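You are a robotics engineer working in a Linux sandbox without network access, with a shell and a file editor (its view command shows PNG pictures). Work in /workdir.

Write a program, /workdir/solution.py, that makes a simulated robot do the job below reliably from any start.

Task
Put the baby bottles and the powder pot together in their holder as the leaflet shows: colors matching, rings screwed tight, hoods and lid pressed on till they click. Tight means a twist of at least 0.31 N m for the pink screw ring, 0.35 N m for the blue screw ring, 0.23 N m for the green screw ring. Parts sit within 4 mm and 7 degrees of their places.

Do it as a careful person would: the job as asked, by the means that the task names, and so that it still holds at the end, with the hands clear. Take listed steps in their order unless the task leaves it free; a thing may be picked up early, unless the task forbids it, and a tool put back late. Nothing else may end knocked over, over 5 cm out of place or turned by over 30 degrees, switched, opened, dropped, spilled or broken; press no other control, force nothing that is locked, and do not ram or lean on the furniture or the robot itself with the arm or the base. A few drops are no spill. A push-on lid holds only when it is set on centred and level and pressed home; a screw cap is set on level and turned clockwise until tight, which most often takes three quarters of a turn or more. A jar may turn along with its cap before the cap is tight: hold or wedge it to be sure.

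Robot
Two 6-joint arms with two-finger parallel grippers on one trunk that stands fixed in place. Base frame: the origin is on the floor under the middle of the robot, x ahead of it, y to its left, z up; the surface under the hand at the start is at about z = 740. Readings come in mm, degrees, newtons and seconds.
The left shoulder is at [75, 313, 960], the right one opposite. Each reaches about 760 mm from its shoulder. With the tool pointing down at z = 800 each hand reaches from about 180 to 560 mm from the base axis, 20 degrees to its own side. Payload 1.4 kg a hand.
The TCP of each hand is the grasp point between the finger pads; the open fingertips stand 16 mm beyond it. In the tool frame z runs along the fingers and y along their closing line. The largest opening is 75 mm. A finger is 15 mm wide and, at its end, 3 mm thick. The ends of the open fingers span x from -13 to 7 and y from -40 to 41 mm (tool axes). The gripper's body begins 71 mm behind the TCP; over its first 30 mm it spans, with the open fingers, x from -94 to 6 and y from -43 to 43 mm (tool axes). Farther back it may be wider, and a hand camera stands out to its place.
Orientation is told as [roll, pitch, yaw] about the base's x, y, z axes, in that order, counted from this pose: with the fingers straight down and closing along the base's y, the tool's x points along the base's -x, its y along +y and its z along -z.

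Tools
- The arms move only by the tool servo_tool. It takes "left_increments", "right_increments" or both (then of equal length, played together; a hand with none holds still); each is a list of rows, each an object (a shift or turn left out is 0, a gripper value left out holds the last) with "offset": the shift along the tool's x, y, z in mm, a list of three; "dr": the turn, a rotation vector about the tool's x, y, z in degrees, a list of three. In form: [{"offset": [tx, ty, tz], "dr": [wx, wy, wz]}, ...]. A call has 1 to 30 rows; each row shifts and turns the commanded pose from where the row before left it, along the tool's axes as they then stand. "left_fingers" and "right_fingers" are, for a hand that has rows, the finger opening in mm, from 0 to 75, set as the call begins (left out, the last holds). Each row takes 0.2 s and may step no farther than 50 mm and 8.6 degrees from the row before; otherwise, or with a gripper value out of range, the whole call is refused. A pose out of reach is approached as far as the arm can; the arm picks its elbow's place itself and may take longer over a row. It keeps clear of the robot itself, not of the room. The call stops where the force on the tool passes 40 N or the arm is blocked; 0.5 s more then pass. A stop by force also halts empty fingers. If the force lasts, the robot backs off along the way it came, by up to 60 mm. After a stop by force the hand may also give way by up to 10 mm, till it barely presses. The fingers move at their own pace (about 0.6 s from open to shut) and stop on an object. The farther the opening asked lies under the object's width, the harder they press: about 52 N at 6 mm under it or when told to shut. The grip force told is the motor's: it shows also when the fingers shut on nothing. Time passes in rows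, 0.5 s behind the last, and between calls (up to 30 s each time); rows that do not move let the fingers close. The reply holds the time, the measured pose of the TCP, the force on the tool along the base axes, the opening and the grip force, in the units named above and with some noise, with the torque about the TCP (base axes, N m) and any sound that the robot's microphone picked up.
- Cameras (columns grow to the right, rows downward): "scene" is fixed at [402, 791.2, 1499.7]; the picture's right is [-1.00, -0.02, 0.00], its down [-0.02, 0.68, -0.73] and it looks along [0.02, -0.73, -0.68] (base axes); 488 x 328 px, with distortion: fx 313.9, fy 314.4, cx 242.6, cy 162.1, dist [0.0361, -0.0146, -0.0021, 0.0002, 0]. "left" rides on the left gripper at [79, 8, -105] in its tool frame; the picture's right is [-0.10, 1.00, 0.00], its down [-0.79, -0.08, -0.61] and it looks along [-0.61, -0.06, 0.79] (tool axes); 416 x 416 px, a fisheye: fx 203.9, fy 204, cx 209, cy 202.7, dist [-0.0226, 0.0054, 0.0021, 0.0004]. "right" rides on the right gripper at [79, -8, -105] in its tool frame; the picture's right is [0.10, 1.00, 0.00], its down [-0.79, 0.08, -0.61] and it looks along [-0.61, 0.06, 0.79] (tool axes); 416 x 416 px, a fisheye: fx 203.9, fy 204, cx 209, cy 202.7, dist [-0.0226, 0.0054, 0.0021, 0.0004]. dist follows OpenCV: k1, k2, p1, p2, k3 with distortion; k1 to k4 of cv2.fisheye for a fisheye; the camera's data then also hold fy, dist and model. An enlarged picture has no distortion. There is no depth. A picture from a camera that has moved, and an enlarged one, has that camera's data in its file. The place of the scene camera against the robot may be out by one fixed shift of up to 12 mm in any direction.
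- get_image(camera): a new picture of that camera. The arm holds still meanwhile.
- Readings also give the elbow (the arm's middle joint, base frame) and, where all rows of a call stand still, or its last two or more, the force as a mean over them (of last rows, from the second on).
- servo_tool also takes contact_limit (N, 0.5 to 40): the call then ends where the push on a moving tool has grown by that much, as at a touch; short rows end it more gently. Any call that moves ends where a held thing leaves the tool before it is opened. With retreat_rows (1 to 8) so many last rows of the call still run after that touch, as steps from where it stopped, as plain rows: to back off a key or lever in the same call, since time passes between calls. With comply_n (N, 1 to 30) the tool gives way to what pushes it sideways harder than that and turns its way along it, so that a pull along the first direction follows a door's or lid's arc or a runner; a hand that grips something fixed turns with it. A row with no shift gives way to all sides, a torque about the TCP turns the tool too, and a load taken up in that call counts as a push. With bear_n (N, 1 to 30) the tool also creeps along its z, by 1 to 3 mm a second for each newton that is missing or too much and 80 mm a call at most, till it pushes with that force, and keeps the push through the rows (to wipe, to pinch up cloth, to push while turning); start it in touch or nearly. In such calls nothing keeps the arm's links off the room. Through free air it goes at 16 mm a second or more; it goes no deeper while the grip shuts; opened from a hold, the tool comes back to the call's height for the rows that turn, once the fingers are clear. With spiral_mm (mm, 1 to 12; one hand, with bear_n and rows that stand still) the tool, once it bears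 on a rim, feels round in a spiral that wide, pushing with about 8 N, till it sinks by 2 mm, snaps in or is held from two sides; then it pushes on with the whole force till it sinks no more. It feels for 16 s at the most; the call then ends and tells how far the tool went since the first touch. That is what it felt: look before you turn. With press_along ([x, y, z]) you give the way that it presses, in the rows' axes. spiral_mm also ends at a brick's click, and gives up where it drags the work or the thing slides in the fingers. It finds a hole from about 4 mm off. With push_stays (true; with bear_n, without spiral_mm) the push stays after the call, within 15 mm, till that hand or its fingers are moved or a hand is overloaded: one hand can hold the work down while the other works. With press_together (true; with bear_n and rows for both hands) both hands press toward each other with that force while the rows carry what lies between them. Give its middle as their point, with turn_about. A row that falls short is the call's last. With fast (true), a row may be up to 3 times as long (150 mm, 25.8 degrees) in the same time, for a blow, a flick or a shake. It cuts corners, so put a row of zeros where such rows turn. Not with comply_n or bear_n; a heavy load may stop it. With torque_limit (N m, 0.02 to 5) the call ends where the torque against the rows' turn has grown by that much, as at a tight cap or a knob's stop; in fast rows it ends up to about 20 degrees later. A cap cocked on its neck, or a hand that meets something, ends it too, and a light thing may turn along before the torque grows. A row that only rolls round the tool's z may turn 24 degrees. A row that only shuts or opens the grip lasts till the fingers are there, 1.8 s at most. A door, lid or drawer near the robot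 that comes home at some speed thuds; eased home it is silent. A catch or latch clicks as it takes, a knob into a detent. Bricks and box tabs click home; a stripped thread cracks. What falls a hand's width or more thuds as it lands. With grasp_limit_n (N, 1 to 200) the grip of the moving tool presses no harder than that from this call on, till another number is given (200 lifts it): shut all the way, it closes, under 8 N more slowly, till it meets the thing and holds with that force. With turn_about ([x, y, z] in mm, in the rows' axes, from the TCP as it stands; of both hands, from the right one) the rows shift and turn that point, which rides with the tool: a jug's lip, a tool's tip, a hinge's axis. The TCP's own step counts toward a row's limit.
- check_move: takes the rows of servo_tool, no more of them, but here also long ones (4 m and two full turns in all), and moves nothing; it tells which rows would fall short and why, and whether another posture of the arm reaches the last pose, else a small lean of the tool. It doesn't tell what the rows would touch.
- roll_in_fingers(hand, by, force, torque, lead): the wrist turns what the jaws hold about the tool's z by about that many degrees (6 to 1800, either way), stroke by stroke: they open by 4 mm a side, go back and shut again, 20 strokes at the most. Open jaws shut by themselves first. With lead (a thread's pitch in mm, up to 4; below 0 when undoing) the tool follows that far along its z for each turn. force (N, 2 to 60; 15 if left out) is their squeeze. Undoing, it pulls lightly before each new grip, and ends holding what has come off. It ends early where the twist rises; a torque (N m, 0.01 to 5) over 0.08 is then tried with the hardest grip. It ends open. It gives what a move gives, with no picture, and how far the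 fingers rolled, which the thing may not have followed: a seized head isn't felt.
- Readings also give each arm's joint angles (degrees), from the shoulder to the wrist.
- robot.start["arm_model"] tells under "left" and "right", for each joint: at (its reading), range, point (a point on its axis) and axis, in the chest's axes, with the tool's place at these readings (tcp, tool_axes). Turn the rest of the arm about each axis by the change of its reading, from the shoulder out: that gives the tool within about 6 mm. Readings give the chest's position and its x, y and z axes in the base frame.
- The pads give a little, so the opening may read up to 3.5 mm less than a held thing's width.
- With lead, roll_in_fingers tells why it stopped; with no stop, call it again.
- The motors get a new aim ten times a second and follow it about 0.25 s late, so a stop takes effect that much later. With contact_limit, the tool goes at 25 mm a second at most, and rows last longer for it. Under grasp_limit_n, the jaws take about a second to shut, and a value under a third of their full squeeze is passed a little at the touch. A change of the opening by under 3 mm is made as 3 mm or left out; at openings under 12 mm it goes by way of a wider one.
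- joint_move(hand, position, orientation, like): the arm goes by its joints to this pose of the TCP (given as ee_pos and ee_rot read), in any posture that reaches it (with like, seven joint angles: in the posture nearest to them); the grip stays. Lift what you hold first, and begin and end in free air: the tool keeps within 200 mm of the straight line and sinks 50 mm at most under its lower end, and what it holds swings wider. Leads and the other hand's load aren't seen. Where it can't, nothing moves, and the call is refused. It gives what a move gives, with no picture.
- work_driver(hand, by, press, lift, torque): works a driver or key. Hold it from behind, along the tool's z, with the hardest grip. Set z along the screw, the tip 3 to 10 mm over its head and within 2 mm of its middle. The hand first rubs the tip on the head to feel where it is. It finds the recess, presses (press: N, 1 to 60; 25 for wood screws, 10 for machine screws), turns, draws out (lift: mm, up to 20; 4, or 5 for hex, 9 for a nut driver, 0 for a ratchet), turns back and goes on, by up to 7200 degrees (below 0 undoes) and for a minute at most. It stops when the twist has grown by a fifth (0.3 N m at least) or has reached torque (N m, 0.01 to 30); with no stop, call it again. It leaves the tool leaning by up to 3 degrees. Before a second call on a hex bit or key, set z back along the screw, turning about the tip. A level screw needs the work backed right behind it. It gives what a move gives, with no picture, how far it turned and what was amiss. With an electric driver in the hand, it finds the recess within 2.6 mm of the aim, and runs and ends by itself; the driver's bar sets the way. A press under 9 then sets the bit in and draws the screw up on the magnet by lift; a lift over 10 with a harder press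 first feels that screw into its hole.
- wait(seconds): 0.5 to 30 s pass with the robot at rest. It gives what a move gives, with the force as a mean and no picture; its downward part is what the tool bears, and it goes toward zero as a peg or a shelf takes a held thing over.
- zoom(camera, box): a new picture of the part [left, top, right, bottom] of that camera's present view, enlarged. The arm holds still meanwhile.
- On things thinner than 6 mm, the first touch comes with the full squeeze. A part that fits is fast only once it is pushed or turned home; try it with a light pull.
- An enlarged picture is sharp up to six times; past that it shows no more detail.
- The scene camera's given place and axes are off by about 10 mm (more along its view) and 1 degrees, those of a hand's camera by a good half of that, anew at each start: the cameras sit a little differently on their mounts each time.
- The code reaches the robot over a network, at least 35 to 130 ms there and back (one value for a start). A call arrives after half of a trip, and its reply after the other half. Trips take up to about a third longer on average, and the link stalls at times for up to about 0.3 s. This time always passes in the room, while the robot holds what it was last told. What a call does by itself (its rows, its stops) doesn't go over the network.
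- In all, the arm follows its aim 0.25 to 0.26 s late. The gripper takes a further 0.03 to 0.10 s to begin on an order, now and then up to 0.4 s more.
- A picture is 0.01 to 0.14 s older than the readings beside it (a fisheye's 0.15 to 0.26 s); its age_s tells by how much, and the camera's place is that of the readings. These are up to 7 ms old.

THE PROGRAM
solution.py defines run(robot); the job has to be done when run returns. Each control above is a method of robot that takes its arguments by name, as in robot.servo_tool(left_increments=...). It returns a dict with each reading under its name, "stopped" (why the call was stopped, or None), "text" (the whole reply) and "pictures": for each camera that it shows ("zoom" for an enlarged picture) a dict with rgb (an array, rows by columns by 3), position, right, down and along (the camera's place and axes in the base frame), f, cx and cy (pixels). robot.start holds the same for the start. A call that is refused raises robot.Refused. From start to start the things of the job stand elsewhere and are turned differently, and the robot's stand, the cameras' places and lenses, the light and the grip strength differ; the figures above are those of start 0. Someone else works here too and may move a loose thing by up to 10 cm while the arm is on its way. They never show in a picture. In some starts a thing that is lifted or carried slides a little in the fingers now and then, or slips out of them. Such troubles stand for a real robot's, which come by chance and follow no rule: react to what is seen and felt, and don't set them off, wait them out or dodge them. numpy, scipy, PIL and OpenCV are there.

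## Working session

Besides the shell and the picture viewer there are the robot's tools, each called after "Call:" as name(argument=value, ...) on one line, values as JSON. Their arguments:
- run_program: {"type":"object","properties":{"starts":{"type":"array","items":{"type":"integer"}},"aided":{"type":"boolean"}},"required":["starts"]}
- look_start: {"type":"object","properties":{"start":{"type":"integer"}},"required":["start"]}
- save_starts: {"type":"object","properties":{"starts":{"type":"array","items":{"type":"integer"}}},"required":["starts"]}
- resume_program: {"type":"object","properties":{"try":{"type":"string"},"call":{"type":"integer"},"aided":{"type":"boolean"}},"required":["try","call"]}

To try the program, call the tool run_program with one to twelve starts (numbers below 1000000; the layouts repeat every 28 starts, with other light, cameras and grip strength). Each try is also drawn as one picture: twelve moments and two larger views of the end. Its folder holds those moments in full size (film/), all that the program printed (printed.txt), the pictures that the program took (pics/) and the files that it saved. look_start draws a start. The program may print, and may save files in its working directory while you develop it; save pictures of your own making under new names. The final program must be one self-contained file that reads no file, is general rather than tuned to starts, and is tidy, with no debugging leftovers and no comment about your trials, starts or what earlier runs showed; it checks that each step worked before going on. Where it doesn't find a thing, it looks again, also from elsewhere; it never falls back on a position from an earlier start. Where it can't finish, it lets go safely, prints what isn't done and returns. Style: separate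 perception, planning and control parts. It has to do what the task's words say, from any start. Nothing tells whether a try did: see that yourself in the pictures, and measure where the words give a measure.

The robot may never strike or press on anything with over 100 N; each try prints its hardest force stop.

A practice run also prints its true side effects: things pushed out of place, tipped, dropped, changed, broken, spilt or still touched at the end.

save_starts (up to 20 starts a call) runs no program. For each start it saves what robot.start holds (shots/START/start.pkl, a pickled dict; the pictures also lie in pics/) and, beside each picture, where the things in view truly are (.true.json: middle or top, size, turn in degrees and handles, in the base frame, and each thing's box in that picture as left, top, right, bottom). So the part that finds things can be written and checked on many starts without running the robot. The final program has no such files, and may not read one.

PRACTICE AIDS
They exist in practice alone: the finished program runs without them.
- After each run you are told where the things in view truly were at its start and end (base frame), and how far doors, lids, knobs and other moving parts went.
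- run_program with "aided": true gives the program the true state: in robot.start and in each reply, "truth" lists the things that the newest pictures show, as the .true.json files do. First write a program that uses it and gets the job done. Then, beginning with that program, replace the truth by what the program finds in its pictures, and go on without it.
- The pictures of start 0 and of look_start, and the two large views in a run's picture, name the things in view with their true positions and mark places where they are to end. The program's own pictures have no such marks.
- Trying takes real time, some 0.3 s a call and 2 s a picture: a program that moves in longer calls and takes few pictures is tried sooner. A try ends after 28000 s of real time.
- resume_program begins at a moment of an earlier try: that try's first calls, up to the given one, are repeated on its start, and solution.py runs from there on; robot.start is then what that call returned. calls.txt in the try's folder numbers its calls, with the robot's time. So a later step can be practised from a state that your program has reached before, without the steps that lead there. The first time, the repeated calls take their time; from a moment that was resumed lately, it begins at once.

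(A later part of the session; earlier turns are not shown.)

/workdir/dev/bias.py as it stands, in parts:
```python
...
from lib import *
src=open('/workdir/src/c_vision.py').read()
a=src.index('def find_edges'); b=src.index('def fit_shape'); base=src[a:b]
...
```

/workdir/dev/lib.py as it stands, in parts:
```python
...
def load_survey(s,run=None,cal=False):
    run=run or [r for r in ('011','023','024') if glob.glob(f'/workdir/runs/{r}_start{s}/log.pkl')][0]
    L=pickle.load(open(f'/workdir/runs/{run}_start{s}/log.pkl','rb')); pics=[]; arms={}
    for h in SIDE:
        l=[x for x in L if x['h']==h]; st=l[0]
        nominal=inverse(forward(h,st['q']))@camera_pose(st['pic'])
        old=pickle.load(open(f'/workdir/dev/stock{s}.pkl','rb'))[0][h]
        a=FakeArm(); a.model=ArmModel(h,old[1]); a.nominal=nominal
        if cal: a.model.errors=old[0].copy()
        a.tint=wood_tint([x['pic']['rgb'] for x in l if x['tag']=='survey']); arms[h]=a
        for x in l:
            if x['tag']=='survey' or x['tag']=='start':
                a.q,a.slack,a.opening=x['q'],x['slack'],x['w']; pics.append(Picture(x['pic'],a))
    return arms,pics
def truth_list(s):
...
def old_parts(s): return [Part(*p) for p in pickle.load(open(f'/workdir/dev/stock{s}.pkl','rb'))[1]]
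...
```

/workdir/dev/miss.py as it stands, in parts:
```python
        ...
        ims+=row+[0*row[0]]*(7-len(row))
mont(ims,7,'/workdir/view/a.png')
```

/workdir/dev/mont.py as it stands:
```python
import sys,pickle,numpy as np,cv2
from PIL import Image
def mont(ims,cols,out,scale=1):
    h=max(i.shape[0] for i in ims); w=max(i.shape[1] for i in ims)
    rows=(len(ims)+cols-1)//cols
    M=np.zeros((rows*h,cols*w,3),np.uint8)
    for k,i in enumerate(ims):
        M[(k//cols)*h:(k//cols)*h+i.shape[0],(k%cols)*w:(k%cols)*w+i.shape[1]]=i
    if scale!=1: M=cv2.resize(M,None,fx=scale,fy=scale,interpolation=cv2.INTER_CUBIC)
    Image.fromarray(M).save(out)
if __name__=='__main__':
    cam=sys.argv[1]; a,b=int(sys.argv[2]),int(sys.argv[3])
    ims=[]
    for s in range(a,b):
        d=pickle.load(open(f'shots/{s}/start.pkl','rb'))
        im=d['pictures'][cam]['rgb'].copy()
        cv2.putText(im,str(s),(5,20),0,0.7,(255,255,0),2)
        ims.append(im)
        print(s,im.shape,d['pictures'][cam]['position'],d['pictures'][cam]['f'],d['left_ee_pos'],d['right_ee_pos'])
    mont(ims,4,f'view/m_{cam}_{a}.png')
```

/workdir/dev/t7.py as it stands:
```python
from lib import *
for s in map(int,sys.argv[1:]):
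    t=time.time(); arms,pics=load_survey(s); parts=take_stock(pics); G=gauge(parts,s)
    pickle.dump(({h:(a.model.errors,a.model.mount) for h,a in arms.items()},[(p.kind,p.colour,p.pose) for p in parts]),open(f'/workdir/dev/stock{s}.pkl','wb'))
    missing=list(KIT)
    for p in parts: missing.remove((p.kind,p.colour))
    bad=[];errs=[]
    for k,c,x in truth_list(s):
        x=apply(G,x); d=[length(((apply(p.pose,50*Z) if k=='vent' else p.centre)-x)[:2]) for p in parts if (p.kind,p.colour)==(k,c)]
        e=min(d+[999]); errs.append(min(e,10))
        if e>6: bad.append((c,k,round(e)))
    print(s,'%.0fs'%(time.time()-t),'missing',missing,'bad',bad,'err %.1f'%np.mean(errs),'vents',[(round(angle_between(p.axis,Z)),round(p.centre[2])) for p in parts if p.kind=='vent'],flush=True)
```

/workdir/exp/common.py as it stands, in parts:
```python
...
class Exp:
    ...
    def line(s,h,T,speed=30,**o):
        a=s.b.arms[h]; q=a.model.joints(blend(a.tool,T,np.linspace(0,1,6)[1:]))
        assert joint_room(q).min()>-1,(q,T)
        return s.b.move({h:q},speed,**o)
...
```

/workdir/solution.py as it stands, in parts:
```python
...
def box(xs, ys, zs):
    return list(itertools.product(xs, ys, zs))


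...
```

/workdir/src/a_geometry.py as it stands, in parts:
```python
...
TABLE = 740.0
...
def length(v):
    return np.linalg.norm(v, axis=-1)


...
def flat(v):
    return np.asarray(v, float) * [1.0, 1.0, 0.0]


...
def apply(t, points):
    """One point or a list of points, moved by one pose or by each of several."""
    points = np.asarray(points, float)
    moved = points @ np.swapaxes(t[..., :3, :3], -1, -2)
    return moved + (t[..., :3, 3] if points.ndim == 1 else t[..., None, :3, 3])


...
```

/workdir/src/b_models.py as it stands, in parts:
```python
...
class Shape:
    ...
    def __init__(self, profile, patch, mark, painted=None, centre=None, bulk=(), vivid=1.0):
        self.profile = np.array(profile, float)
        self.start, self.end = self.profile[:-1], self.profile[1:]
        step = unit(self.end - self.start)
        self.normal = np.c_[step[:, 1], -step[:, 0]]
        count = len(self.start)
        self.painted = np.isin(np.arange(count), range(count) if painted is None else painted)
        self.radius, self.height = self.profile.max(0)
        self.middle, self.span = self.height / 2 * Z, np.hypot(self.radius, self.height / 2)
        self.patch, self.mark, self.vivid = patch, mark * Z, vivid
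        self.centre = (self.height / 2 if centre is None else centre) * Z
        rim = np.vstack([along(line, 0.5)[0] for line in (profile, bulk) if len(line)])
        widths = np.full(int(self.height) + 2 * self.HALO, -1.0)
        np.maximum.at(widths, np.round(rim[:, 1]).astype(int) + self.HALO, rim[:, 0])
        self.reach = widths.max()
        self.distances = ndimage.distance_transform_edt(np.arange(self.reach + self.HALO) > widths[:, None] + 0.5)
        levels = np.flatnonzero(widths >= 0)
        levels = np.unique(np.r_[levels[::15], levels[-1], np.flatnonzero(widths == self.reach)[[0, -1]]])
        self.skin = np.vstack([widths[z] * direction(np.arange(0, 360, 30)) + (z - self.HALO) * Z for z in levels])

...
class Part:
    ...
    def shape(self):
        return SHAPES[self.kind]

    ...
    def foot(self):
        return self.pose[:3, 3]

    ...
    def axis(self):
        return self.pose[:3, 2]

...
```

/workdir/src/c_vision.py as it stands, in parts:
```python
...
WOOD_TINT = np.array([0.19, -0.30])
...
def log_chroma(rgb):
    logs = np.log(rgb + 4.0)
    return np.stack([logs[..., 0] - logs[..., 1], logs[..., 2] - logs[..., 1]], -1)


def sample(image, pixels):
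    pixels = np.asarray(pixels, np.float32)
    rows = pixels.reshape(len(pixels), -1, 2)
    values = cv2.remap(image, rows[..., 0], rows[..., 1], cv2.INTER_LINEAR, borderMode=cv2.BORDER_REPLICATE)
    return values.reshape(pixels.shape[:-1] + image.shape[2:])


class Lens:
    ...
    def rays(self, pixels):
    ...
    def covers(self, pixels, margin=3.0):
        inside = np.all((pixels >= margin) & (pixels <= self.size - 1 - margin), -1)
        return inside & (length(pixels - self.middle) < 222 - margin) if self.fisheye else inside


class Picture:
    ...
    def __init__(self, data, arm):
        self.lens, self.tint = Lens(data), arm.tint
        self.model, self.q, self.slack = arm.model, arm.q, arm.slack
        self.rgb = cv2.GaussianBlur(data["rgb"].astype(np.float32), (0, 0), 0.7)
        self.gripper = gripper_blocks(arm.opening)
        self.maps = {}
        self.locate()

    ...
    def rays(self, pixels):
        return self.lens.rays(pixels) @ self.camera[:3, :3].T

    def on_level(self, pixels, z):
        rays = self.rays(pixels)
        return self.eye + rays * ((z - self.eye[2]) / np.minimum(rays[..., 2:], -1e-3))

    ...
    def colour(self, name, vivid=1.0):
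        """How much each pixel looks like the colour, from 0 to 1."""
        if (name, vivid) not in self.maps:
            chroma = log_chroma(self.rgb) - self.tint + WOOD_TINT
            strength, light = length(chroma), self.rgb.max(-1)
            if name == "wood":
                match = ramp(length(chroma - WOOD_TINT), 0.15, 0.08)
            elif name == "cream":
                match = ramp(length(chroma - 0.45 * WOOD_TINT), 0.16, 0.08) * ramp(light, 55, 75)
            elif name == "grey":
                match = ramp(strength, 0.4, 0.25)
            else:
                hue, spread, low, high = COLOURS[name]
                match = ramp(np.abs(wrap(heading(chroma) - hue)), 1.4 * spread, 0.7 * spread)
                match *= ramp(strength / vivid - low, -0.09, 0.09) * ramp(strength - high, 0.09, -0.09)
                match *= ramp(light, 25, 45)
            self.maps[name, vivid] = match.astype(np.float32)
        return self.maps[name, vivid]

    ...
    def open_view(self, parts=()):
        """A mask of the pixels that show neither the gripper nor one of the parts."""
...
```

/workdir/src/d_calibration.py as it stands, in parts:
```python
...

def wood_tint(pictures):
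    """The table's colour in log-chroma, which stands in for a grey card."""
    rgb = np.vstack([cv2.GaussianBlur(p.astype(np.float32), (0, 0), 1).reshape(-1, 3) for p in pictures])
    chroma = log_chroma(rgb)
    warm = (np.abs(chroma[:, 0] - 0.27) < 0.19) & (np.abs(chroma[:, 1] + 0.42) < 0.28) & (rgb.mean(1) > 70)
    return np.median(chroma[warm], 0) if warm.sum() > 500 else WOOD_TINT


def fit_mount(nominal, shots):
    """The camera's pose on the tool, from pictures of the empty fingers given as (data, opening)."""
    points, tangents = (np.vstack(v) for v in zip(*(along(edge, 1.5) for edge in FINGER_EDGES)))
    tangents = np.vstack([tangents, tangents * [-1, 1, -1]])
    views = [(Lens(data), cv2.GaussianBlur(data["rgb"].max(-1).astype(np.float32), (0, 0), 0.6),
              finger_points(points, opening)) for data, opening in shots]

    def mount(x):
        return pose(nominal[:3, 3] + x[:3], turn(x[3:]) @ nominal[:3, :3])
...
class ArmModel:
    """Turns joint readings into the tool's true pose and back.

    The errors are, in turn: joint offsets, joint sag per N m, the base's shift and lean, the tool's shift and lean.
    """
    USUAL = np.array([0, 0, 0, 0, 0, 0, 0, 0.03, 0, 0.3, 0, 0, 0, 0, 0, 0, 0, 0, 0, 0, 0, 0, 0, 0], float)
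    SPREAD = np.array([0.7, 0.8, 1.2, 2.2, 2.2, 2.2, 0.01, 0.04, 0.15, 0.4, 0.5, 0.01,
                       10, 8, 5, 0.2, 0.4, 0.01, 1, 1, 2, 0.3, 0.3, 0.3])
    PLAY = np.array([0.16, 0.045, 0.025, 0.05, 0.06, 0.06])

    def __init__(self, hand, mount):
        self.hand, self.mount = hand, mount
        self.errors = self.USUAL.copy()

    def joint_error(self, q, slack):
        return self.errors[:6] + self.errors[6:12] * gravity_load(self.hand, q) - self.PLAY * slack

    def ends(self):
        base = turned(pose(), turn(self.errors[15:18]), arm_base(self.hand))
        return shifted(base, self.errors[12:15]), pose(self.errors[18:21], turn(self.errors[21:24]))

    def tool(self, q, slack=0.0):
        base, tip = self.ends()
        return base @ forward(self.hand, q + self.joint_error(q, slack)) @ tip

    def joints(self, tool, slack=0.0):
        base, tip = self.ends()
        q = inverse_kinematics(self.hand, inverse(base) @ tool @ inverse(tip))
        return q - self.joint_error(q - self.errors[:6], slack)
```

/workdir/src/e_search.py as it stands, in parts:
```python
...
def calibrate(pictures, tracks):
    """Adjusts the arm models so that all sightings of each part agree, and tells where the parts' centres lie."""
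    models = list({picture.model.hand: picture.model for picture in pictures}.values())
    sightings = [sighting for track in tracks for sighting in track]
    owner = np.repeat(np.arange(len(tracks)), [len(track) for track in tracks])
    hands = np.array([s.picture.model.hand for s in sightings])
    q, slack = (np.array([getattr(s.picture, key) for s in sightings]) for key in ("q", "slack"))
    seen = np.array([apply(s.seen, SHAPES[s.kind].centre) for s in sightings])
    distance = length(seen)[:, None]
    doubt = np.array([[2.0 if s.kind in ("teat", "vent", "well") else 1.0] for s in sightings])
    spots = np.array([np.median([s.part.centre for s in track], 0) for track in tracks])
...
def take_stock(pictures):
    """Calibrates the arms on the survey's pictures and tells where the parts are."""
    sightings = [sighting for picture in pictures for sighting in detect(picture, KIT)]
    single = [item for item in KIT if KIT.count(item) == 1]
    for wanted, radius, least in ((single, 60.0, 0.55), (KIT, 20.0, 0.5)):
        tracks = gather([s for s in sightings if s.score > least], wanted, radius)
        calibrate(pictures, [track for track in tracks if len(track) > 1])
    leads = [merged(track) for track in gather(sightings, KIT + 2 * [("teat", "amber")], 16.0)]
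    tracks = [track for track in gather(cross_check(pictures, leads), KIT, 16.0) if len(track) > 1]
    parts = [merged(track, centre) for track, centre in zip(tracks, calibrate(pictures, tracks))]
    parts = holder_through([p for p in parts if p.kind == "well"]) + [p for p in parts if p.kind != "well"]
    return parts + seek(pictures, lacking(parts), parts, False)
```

```bash
cd /workdir; export OMP_NUM_THREADS=1 OPENBLAS_NUM_THREADS=1; (cd dev; python3 t7.py 0 1 2 3 4 5 7 9 10 12 13 16 17 19 20 21 22 23 25 26 > o1.txt 2>&1 &)
cat > src/f_room.py <<'E'


# =============================================================================
# Perception: what else stands on the table
# =============================================================================

class Room:
    """A map of heights. Space is empty where the pictures show the bare table or the floor through it."""
    CELL = 5.0
    ORIGIN = np.array([50.0, -850.0, TABLE])
    SIZE = (180, 340, 72)

    def __init__(self, pictures, parts):
        self.ground = self.ORIGIN + self.CELL * np.stack(np.meshgrid(*map(np.arange, self.SIZE[:2]), [0],
                                                                     indexing="ij"), -1)[:, :, 0]
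        views = [picture.open_view(parts) for picture in pictures]
        woods = [picture.colour("wood") > 0.5 for picture in pictures]
        hits, looks = self.votes(pictures, woods, views, 0.0)
        self.wood = ndimage.binary_opening(hits >= np.maximum(2, 0.4 * looks), iterations=2)
        for part in parts:
            self.wood |= self.under(part, 14.0)
        labels, _ = ndimage.label(self.wood)
        self.wood = labels == np.bincount(labels[self.wood]).argmax()
        table = cv2.convexHull(np.argwhere(self.wood)[:, ::-1].astype(np.int32))
        table = cv2.fillConvexPoly(np.zeros(self.SIZE[:2], np.uint8), table, 1) > 0
        table = ndimage.binary_erosion(table, iterations=3)
        clear = []
        for picture, wood in zip(pictures, woods):
            pixels = picture.grid(1)
            beside = ~table[self.cells(picture.on_level(pixels, TABLE))[:2]] & (picture.rays(pixels)[..., 2] < -0.6)
            clear.append(wood | (beside & (picture.colour("grey") > 0.5)))
        self.heights = np.zeros(self.SIZE[:2])
        solid = np.ones(self.SIZE[:2], bool)
        for height in np.arange(0.0, self.CELL * self.SIZE[2] - 40, 8.0):
            hits, looks = self.votes(pictures, clear, views, height, solid)
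            solid &= (hits < np.maximum(2, 0.25 * looks)) & (hits < looks)
            solid = ndimage.binary_opening(solid, np.ones((2, 2)))
            self.heights[solid] = height + 4.0
        self.forget(parts)

    def cells(self, points):
        index = np.clip(np.round((points - self.ORIGIN) / self.CELL), 0, np.array(self.SIZE) - 1).astype(int)
        return tuple(np.moveaxis(index, -1, 0))

    def votes(self, pictures, masks, views, height, where=Ellipsis):
        """For each cell at a height: in how many pictures it lies on the mask, and how many show it at all."""
        points = self.ground[where].reshape(-1, 3) + height * Z
        counts = np.zeros((2, len(points)), int)
        for picture, mask, view in zip(pictures, masks, views):
            pixels = picture.pixels(points)
            shown = picture.lens.covers(pixels) & (length(points - picture.eye) < 750)
            column, row = np.round(pixels[shown]).astype(int).T
            counts[:, shown] += np.array([mask[row, column] & view[row, column], view[row, column]])
        grid = np.zeros((2,) + self.SIZE[:2], int)
        grid[:, where] = counts.reshape(grid[:, where].shape)
        return grid

    def under(self, part, margin):
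        """The cells over which a part lies."""
        spine = apply(part.pose, np.linspace(0, part.shape.height, 12)[:, None] * Z)
        radius = part.shape.reach if part.axis[2] > 0.9 else min(part.shape.reach, 8.0)
        return length(flat(self.ground[:, :, None] - spine)).min(-1) < radius + margin

    def forget(self, parts):
        """Takes out of the map what is known to be parts of the set."""
        for part in parts:
            stand = max(0.0, part.foot[2] - TABLE + 55) if part.kind == "vent" and part.axis[2] > 0.9 else 0.0
            region = self.under(part, 6.0)
            self.heights[region] = np.minimum(self.heights[region], stand)
        filled = self.CELL * np.arange(self.SIZE[2]) < self.heights[..., None] - 5.0
        self.distances = (self.CELL * ndimage.distance_transform_edt(~filled) - self.CELL / 2).astype(np.float32)
        self.bare = self.CELL * ndimage.distance_transform_edt(self.wood & (self.heights == 0))

    def distance(self, points):
        return self.distances[self.cells(points)]

    def space(self, points):
        """How far the bare table reaches round each point."""
        return self.bare[self.cells(points)[:2]]
E
cat > dev/rm.py <<'E'
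from lib import *
ims=[]
for s in map(int,sys.argv[1:]):
    arms,pics=load_survey(s,cal=True); P=old_parts(s); t=time.time(); room=Room(pics,P); print(s,'%.1f'%(time.time()-t),end='; ')
    pickle.dump(room.__dict__|{'distances':None},open(f'/workdir/dev/room{s}.pkl','wb'))
    h=room.heights; im=cv2.applyColorMap(np.clip(h*1.2,0,255).astype(np.uint8),cv2.COLORMAP_JET)[...,::-1].copy()
    im[h==0]=60; im[(h==0)&room.wood]=(200,170,120); im=cv2.resize(im[::-1,::-1],None,fx=2,fy=2,interpolation=cv2.INTER_NEAREST)
    for p in P:
        f=lambda x:(int((room.SIZE[1]-(x[1]+850)/5-.5)*2),int((room.SIZE[0]-(x[0]-50)/5-.5)*2))
        cv2.circle(im,f(p.centre),int(p.shape.radius/2.5),(255,255,255),1); cv2.line(im,f(p.foot),f(p.centre),(255,255,255))
    cv2.putText(im,str(s),(5,25),0,0.9,(255,255,255),2); ims.append(im)
mont(ims,3,'/workdir/view/a.png')
E
cd dev; python3 rm.py 6 8 11 14 15 18 24 27 0
```

```text
6 4.5; 8 4.5; 11 4.2; 14 4.3; 15 4.4; 18 4.5; 24 3.9; 27 4.4; 0 4.2; 
```

View /workdir/view/a.png

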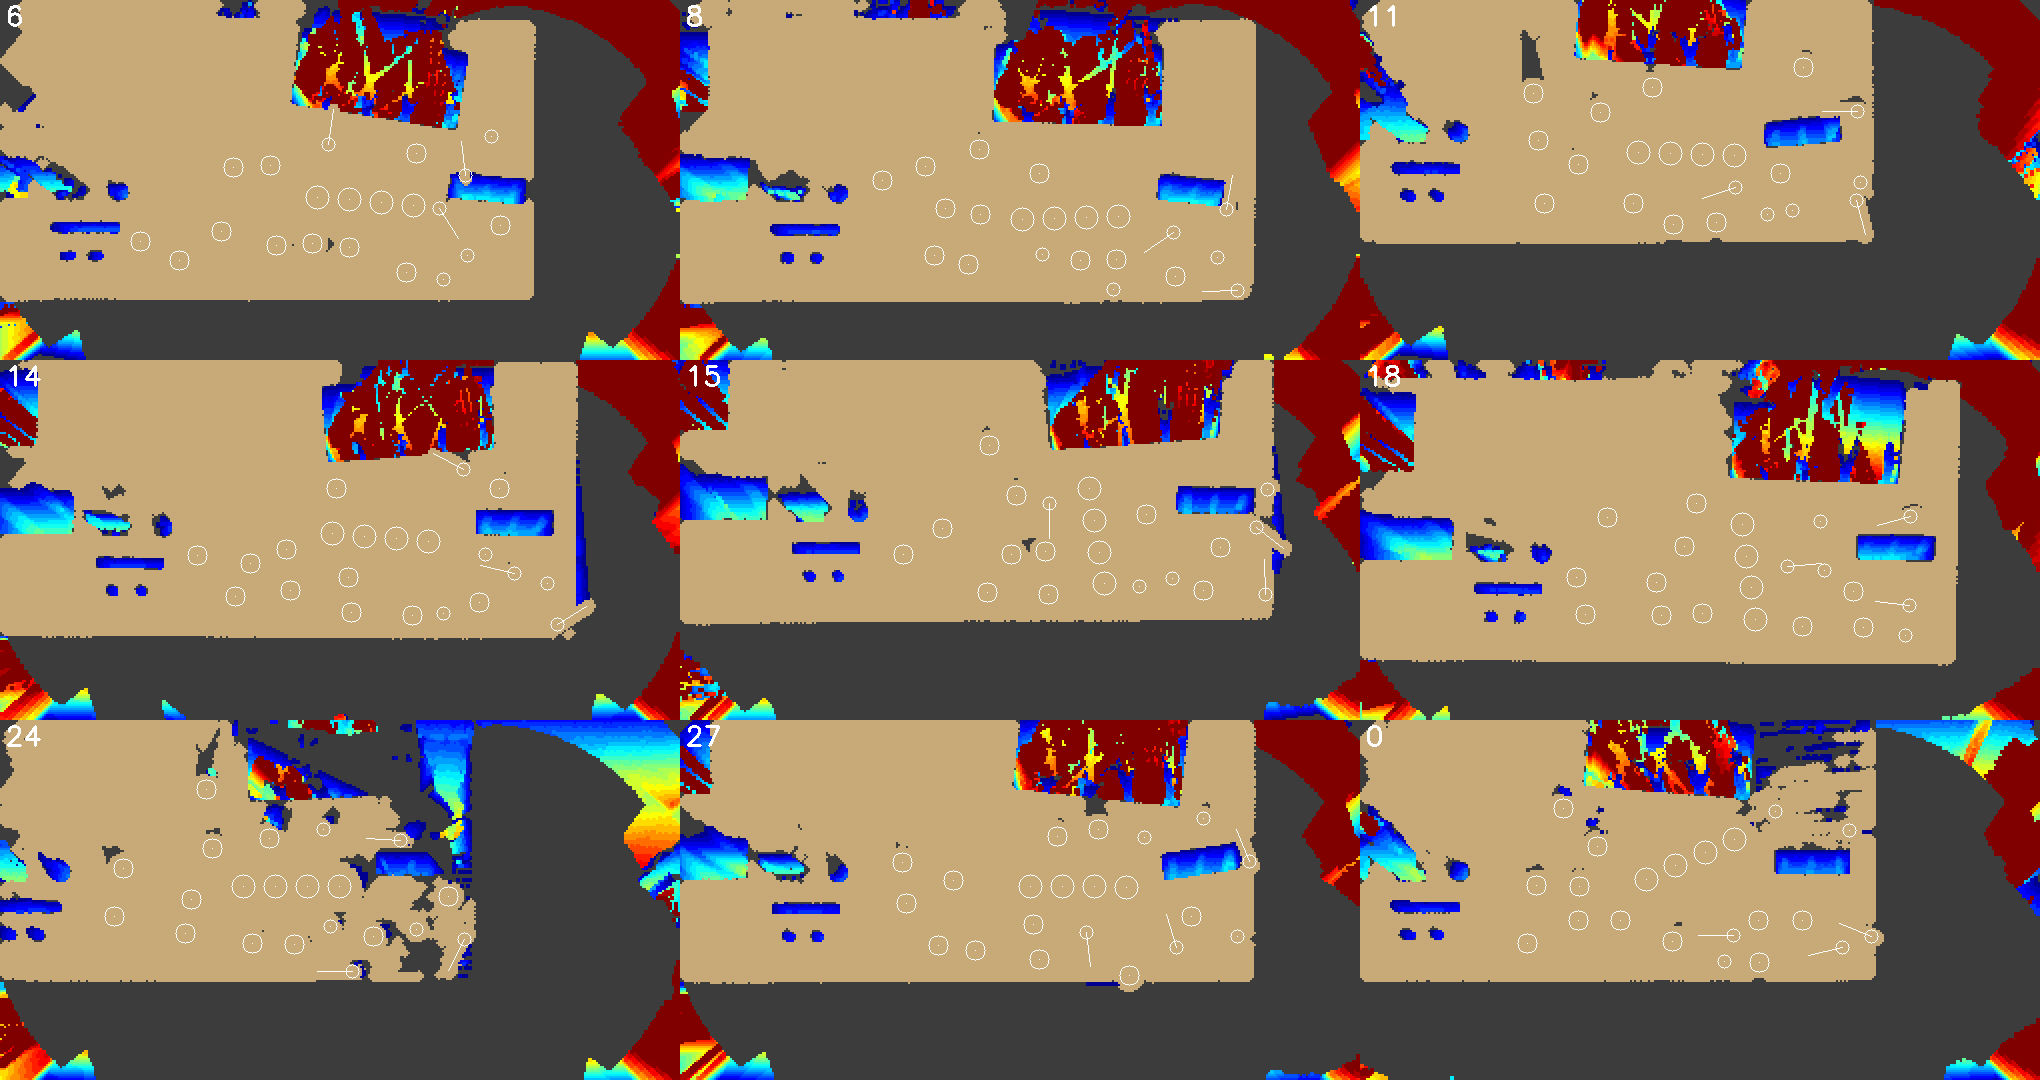

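```bash
cd /workdir; export OMP_NUM_THREADS=1 OPENBLAS_NUM_THREADS=1; python3 - <<'E'
p='src/d_calibration.py'; s=open(p).read()
a=s.index("def wood_tint("); b=s.index("def fit_mount(")
s=s[:a]+'''def wood_tint(pictures):
    """The colour of the table ahead of the robot, in log-chroma. It stands in for a grey card."""
    ahead = np.array(box(np.arange(380, 620, 6.0), np.arange(-220, 220, 6.0), [TABLE]))
    pixels = [(picture, picture.pixels(ahead)) for picture in pictures]
    rgb = np.vstack([sample(picture.rgb, at[:, None])[picture.lens.covers(at), 0] for picture, at in pixels])
    chroma = log_chroma(rgb)
    warm = (np.abs(chroma[:, 0] - 0.25) < 0.2) & (np.abs(chroma[:, 1] + 0.4) < 0.28) & (rgb.mean(1) > 60)
    return np.median(chroma[warm], 0) if warm.sum() > 500 else WOOD_TINT


'''+s[b:]
s=s.replace('''        self.errors = self.USUAL.copy()
''','''        self.errors, self.tint = self.USUAL.copy(), WOOD_TINT
''')
s=s.replace('''"""Turns joint readings into the tool's true pose and back.''','''"""Turns joint readings into the tool's true pose and back; it also knows its camera's mount and tint.''')
open(p,'w').write(s)
p='src/c_vision.py'; s=open(p).read()
s=s.replace('''        self.lens, self.tint = Lens(data), arm.tint
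        self.model, self.q, self.slack = arm.model, arm.q, arm.slack''','''        self.lens, self.model, self.q, self.slack = Lens(data), arm.model, arm.q, arm.slack''')
s=s.replace("log_chroma(self.rgb) - self.tint + WOOD_TINT","log_chroma(self.rgb) - self.model.tint + WOOD_TINT")
open(p,'w').write(s)
p='src/e_search.py'; s=open(p).read()
s=s.replace('''tells where the parts are."""
    sightings = [sighting for picture''','''tells where the parts are."""
    for model in {picture.model for picture in pictures}:
        model.tint = wood_tint([picture for picture in pictures if picture.model is model])
    sightings = [sighting for picture''')
s=s.replace("models = list({picture.model.hand: picture.model for picture in pictures}.values())","models = list(dict.fromkeys(picture.model for picture in pictures))")
open(p,'w').write(s)
p='src/f_room.py'; s=open(p).read()
a=s.index("        self.heights = np.zeros"); b=s.index("        self.forget(parts)")
s=s[:a]+'''        hits, looks = self.votes(pictures, clear, views, 0.0)
        base = solid = ndimage.binary_opening((hits < np.maximum(2, 0.3 * looks)) & (hits < looks), np.ones((2, 2)))
        self.heights = np.zeros(self.SIZE[:2])
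        for height in np.arange(0.0, self.CELL * self.SIZE[2] - 60, 8.0):
            hits, looks = self.votes(pictures, clear, views, height, base)
            solid = solid & (hits < 0.35 * looks)
            tall = ndimage.binary_opening((hits < 0.2 * looks) & (looks > 3), np.ones((3, 3)))
            self.heights[solid | tall] = 1.15 * height + 4.0
        self.heights = np.where(base, ndimage.grey_dilation(self.heights, (3, 3)), 0.0)
'''+s[b:]
s=s.replace('''        for part in parts:
            self.wood |= self.under(part, 14.0)
        labels, _ = ndimage.label(self.wood)
        self.wood = labels == np.bincount(labels[self.wood]).argmax()
        table = cv2''','''        labels, _ = ndimage.label(self.wood)
        self.wood = labels == np.bincount(labels[self.wood]).argmax()
        table = cv2''')
s=s.replace('''        table = ndimage.binary_erosion(table, iterations=3)
''','''        self.wood |= table & np.any([self.under(part, 25.0) for part in parts], 0)
        table = ndimage.binary_erosion(table, iterations=3)
''')
s=s.replace("clear.append(wood | (beside & (picture.colour(\"grey\") > 0.5)))","clear.append(ndimage.binary_erosion(wood | (beside & (picture.colour(\"grey\") > 0.5))))")
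open(p,'w').write(s)
p='dev/lib.py'; s=open(p).read()
s=s.replace("        a.tint=wood_tint([x['pic']['rgb'] for x in l if x['tag']=='survey']); arms[h]=a","        arms[h]=a")
s=s.replace("    return arms,pics","    for a in arms.values(): a.model.tint=wood_tint([p for p in pics if p.model is a.model])\n    return arms,pics")
open(p,'w').write(s)
E
cd dev; sleep 200; cat o1.txt; python3 rm.py 6 8 9 14 15 4 24 16 0
```

```text
0 26s missing [] bad [] err 0.8 vents [(80, 758), (80, 759), (77, 759)]
1 27s missing [] bad [] err 0.9 vents [(82, 758), (80, 758), (89, 758)]
2 29s missing [] bad [] err 0.7 vents [(82, 757), (80, 758), (81, 759)]
3 27s missing [] bad [] err 1.4 vents [(80, 757), (79, 758), (78, 758)]
4 28s missing [] bad [] err 0.9 vents [(78, 759), (82, 757), (78, 756)]
5 27s missing [] bad [] err 1.2 vents [(76, 758), (81, 759), (85, 758)]
7 23s missing [] bad [] err 1.4 vents [(78, 756), (83, 758), (79, 756)]
9 25s missing [] bad [] err 1.2 vents [(84, 757), (83, 758), (0, 835)]
10 26s missing [] bad [] err 1.1 vents [(79, 759), (75, 758), (82, 757)]
12 29s missing [] bad [('teal', 'vent', 6)] err 1.9 vents [(79, 758), (77, 756), (82, 758)]
6 5.5; 8 5.3; 9 5.3; 14 5.0; 15 5.0; 4 5.2; 24 5.0; 16 5.0; 0 4.6; 
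```

View /workdir/view/a.png

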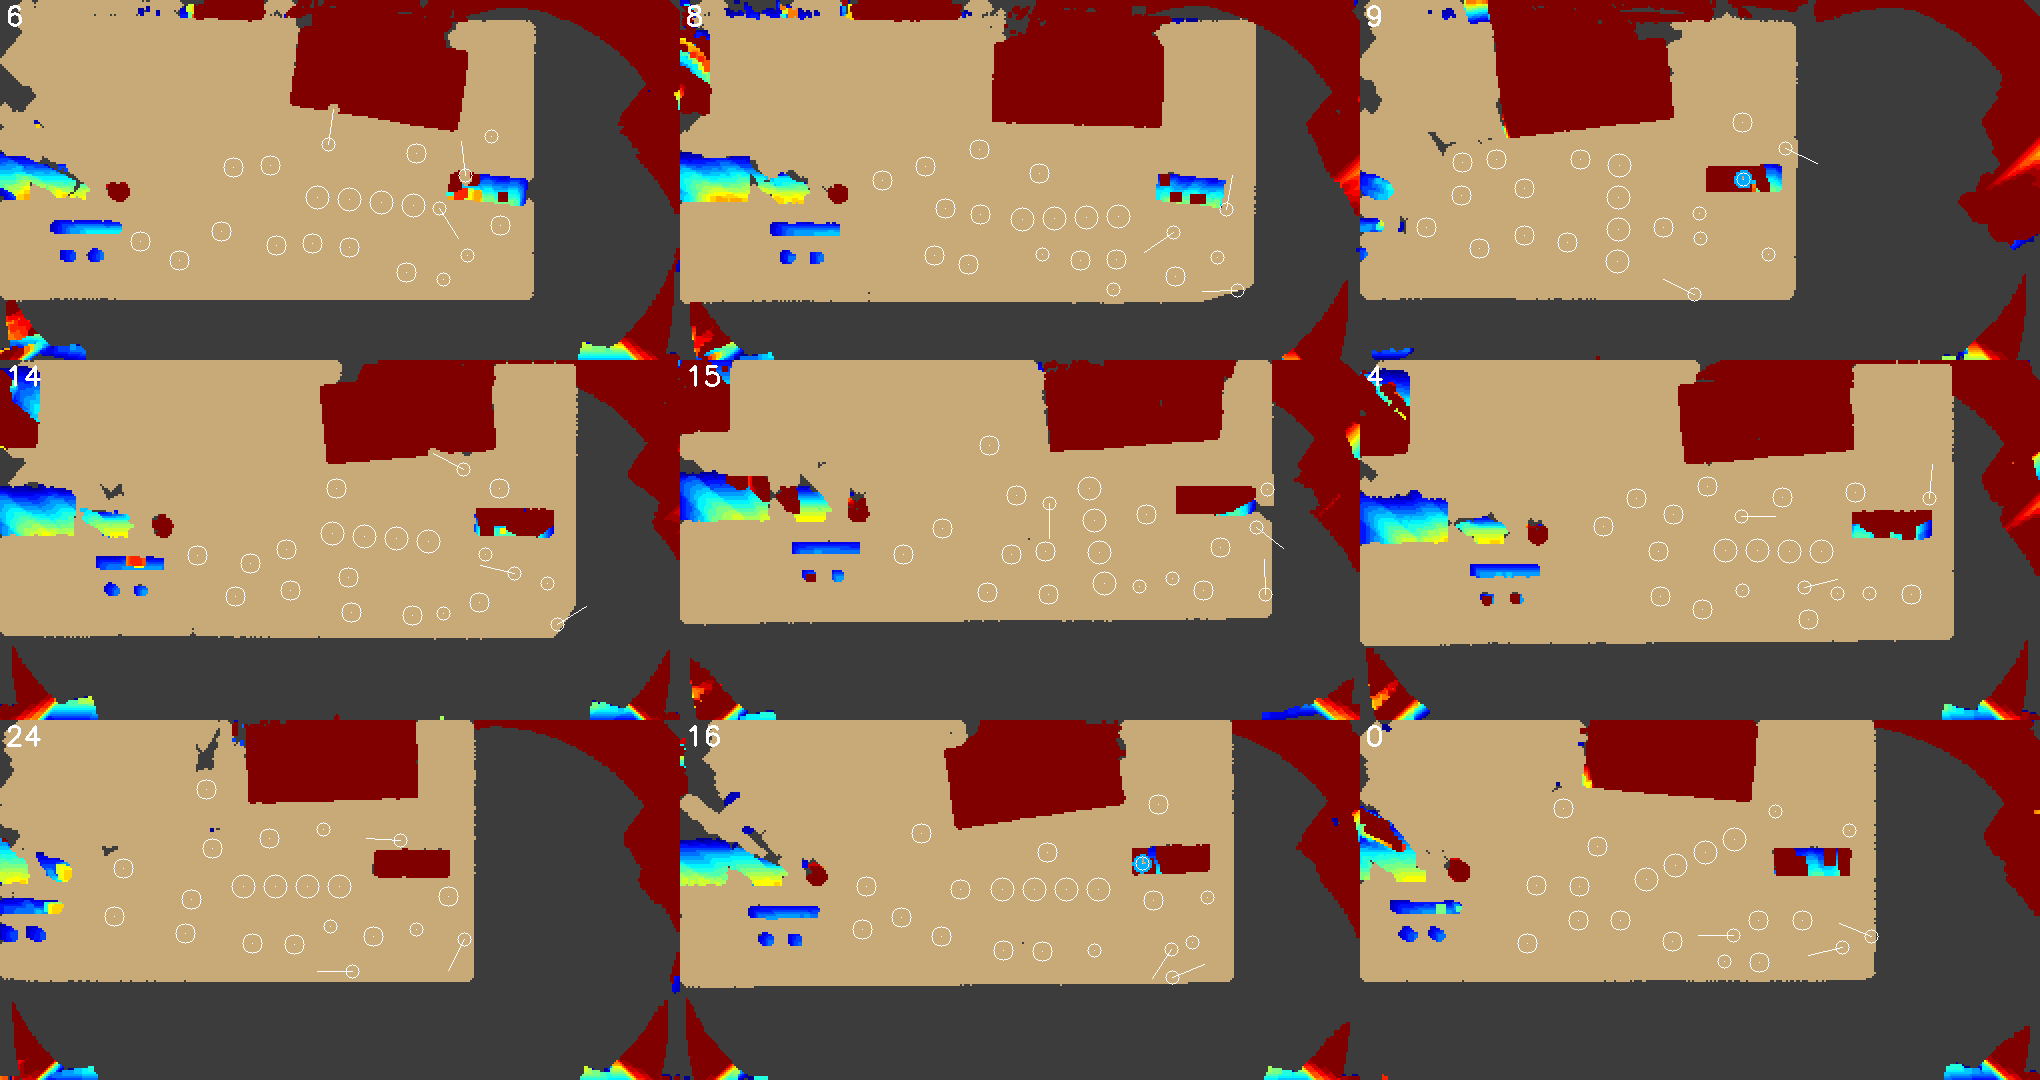

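```bash
cd /workdir; export OMP_NUM_THREADS=1 OPENBLAS_NUM_THREADS=1; cat > src/f_room.py <<'E'


# =============================================================================
# Perception: what else stands on the table
# =============================================================================

class Room:
    """A map of heights. Space is empty where the pictures show the bare table or the floor through it."""
    CELL = 5.0
    ORIGIN = np.array([50.0, -850.0, TABLE])
    SIZE = (180, 340, 72)

    def __init__(self, pictures, parts):
        self.ground = self.ORIGIN + self.CELL * np.moveaxis(np.indices(self.SIZE[:2] + (1,)), 0, -1)[:, :, 0]
        everywhere = np.ones(self.SIZE[:2], bool)
        views = [picture.open_view(parts) for picture in pictures]
        woods = [ndimage.binary_erosion(picture.colour("wood") > 0.5) for picture in pictures]
        hits, looks = self.votes(pictures, zip(woods, views), views, 0.0, everywhere)
        labels, _ = ndimage.label(ndimage.binary_opening(hits >= np.maximum(2, 0.4 * looks), iterations=2))
        self.wood = labels == np.bincount(labels[labels > 0]).argmax()
        table = cv2.convexHull(np.argwhere(self.wood)[:, ::-1].astype(np.int32))
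        table = cv2.fillConvexPoly(np.zeros(self.SIZE[:2], np.uint8), table, 1) > 0
        inner, bare = ndimage.binary_erosion(table, iterations=4), ndimage.binary_erosion(self.wood, iterations=3)
        clear, telling = [], []
        for picture, wood, view in zip(pictures, woods, views):
            pixels = picture.grid(1)
            behind = self.cells(picture.on_level(pixels, TABLE))[:2]
            beside = ~inner[behind] & (picture.rays(pixels)[..., 2] < -0.6) & (picture.colour("grey") > 0.5)
            clear.append(view & (wood | beside))
            telling.append(view & bare[behind])
        self.heights = self.carve(pictures, views, clear, telling)
        self.wood |= table & np.any([self.under(part, 25.0) for part in parts], 0)
        self.forget(parts)
E
python3 - <<'E'
s=open('/workdir/src/f_room.py').read()
s=s.replace("""        everywhere = np.ones(self.SIZE[:2], bool)
""","").replace("""        hits, looks = self.votes(pictures, zip(woods, views), views, 0.0, everywhere)
""","""        hits, looks = self.votes(pictures, [np.logical_and(woods, views), views])
""")
s+='''
    def cells(self, points):
        index = np.clip(np.round((points - self.ORIGIN) / self.CELL), 0, np.array(self.SIZE) - 1).astype(int)
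        return tuple(np.moveaxis(index, -1, 0))

    def votes(self, pictures, masks, height=0.0, where=True):
        """For each list of masks, one mask a picture: on how many of them each cell lies at a height."""
        rows, columns = np.nonzero(np.broadcast_to(where, self.SIZE[:2]))
        points = self.ground[rows, columns] + height * Z
        counts = np.zeros((len(masks),) + self.SIZE[:2], int)
        for picture, *own in zip(pictures, *masks):
            pixels = picture.pixels(points)
            shown = picture.lens.covers(pixels) & (length(points - picture.eye) < 750)
            u, v = np.round(pixels[shown]).astype(int).T
            counts[:, rows[shown], columns[shown]] += np.array([mask[v, u] for mask in own])
        return counts

    def carve(self, pictures, views, clear, telling):
        """A column is solid up to where it is first seen through, or as high as it hides bare table."""
        hiding = np.logical_and(telling, np.logical_not(clear))
        heights, base, solid = np.zeros(self.SIZE[:2]), True, True
        for height in np.arange(0.0, self.CELL * self.SIZE[2] - 60, 8.0):
            hits, looks, hides, tells = self.votes(pictures, [clear, views, hiding, telling], height, base)
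            solid = ndimage.binary_opening(solid & (hits < np.maximum(2, 0.3 * looks)) & (hits < looks), np.ones((2, 2)))
            tall = ndimage.binary_opening((hides > 0.85 * tells) & (tells > 3), np.ones((2, 2)))
            heights[solid | tall] = 1.1 * height + 4.0
            base = heights > 0
        return base * ndimage.grey_dilation(ndimage.grey_closing(heights, (4, 4)), (2, 2))

    def under(self, part, margin):
        """The cells over which a part lies."""
        spine = apply(part.pose, np.linspace(0, part.shape.height, 12)[:, None] * Z)
        radius = 8.0 if part.kind == "vent" and part.axis[2] < 0.9 else part.shape.reach
        return length(flat(self.ground[:, :, None] - spine)).min(-1) < radius + margin

    def forget(self, parts):
        """Takes out of the map what is known to be parts of the set."""
        for part in parts:
            post = part.foot[2] - TABLE + 55 if part.kind == "vent" and part.axis[2] > 0.9 else 0.0
            region = self.under(part, 6.0)
            self.heights[region] = np.minimum(self.heights[region], post)
        filled = self.CELL * np.arange(self.SIZE[2]) < self.heights[..., None] - 5.0
        self.distances = (self.CELL * ndimage.distance_transform_edt(~filled) - self.CELL / 2).astype(np.float32)
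        self.bare = self.CELL * ndimage.distance_transform_edt(self.wood & (self.heights == 0))

    def distance(self, points):
        return self.distances[self.cells(points)]

    def space(self, points):
        """How far the bare table reaches round each point."""
        return self.bare[self.cells(points)[:2]]
'''
open('/workdir/src/f_room.py','w').write(s)
E
cd dev; python3 rm.py 6 8 9 14 15 4 24 16 0; cat o1.txt | tail -10
```

```text
6 4.5; 8 4.5; 9 4.4; 14 4.2; 15 4.3; 4 4.4; 24 4.5; 16 4.2; 0 3.9; 5 27s missing [] bad [] err 1.2 vents [(76, 758), (81, 759), (85, 758)]
7 23s missing [] bad [] err 1.4 vents [(78, 756), (83, 758), (79, 756)]
9 25s missing [] bad [] err 1.2 vents [(84, 757), (83, 758), (0, 835)]
10 26s missing [] bad [] err 1.1 vents [(79, 759), (75, 758), (82, 757)]
12 29s missing [] bad [('teal', 'vent', 6)] err 1.9 vents [(79, 758), (77, 756), (82, 758)]
13 25s missing [] bad [] err 0.8 vents [(78, 757), (81, 756), (77, 754)]
16 27s missing [] bad [] err 1.2 vents [(83, 759), (78, 759), (0, 837)]
17 27s missing [] bad [] err 1.9 vents [(79, 759), (86, 757), (78, 757)]
19 28s missing [] bad [] err 0.8 vents [(83, 757), (89, 757), (89, 758)]
20 28s missing [] bad [] err 0.8 vents [(77, 756), (78, 756), (85, 757)]
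```

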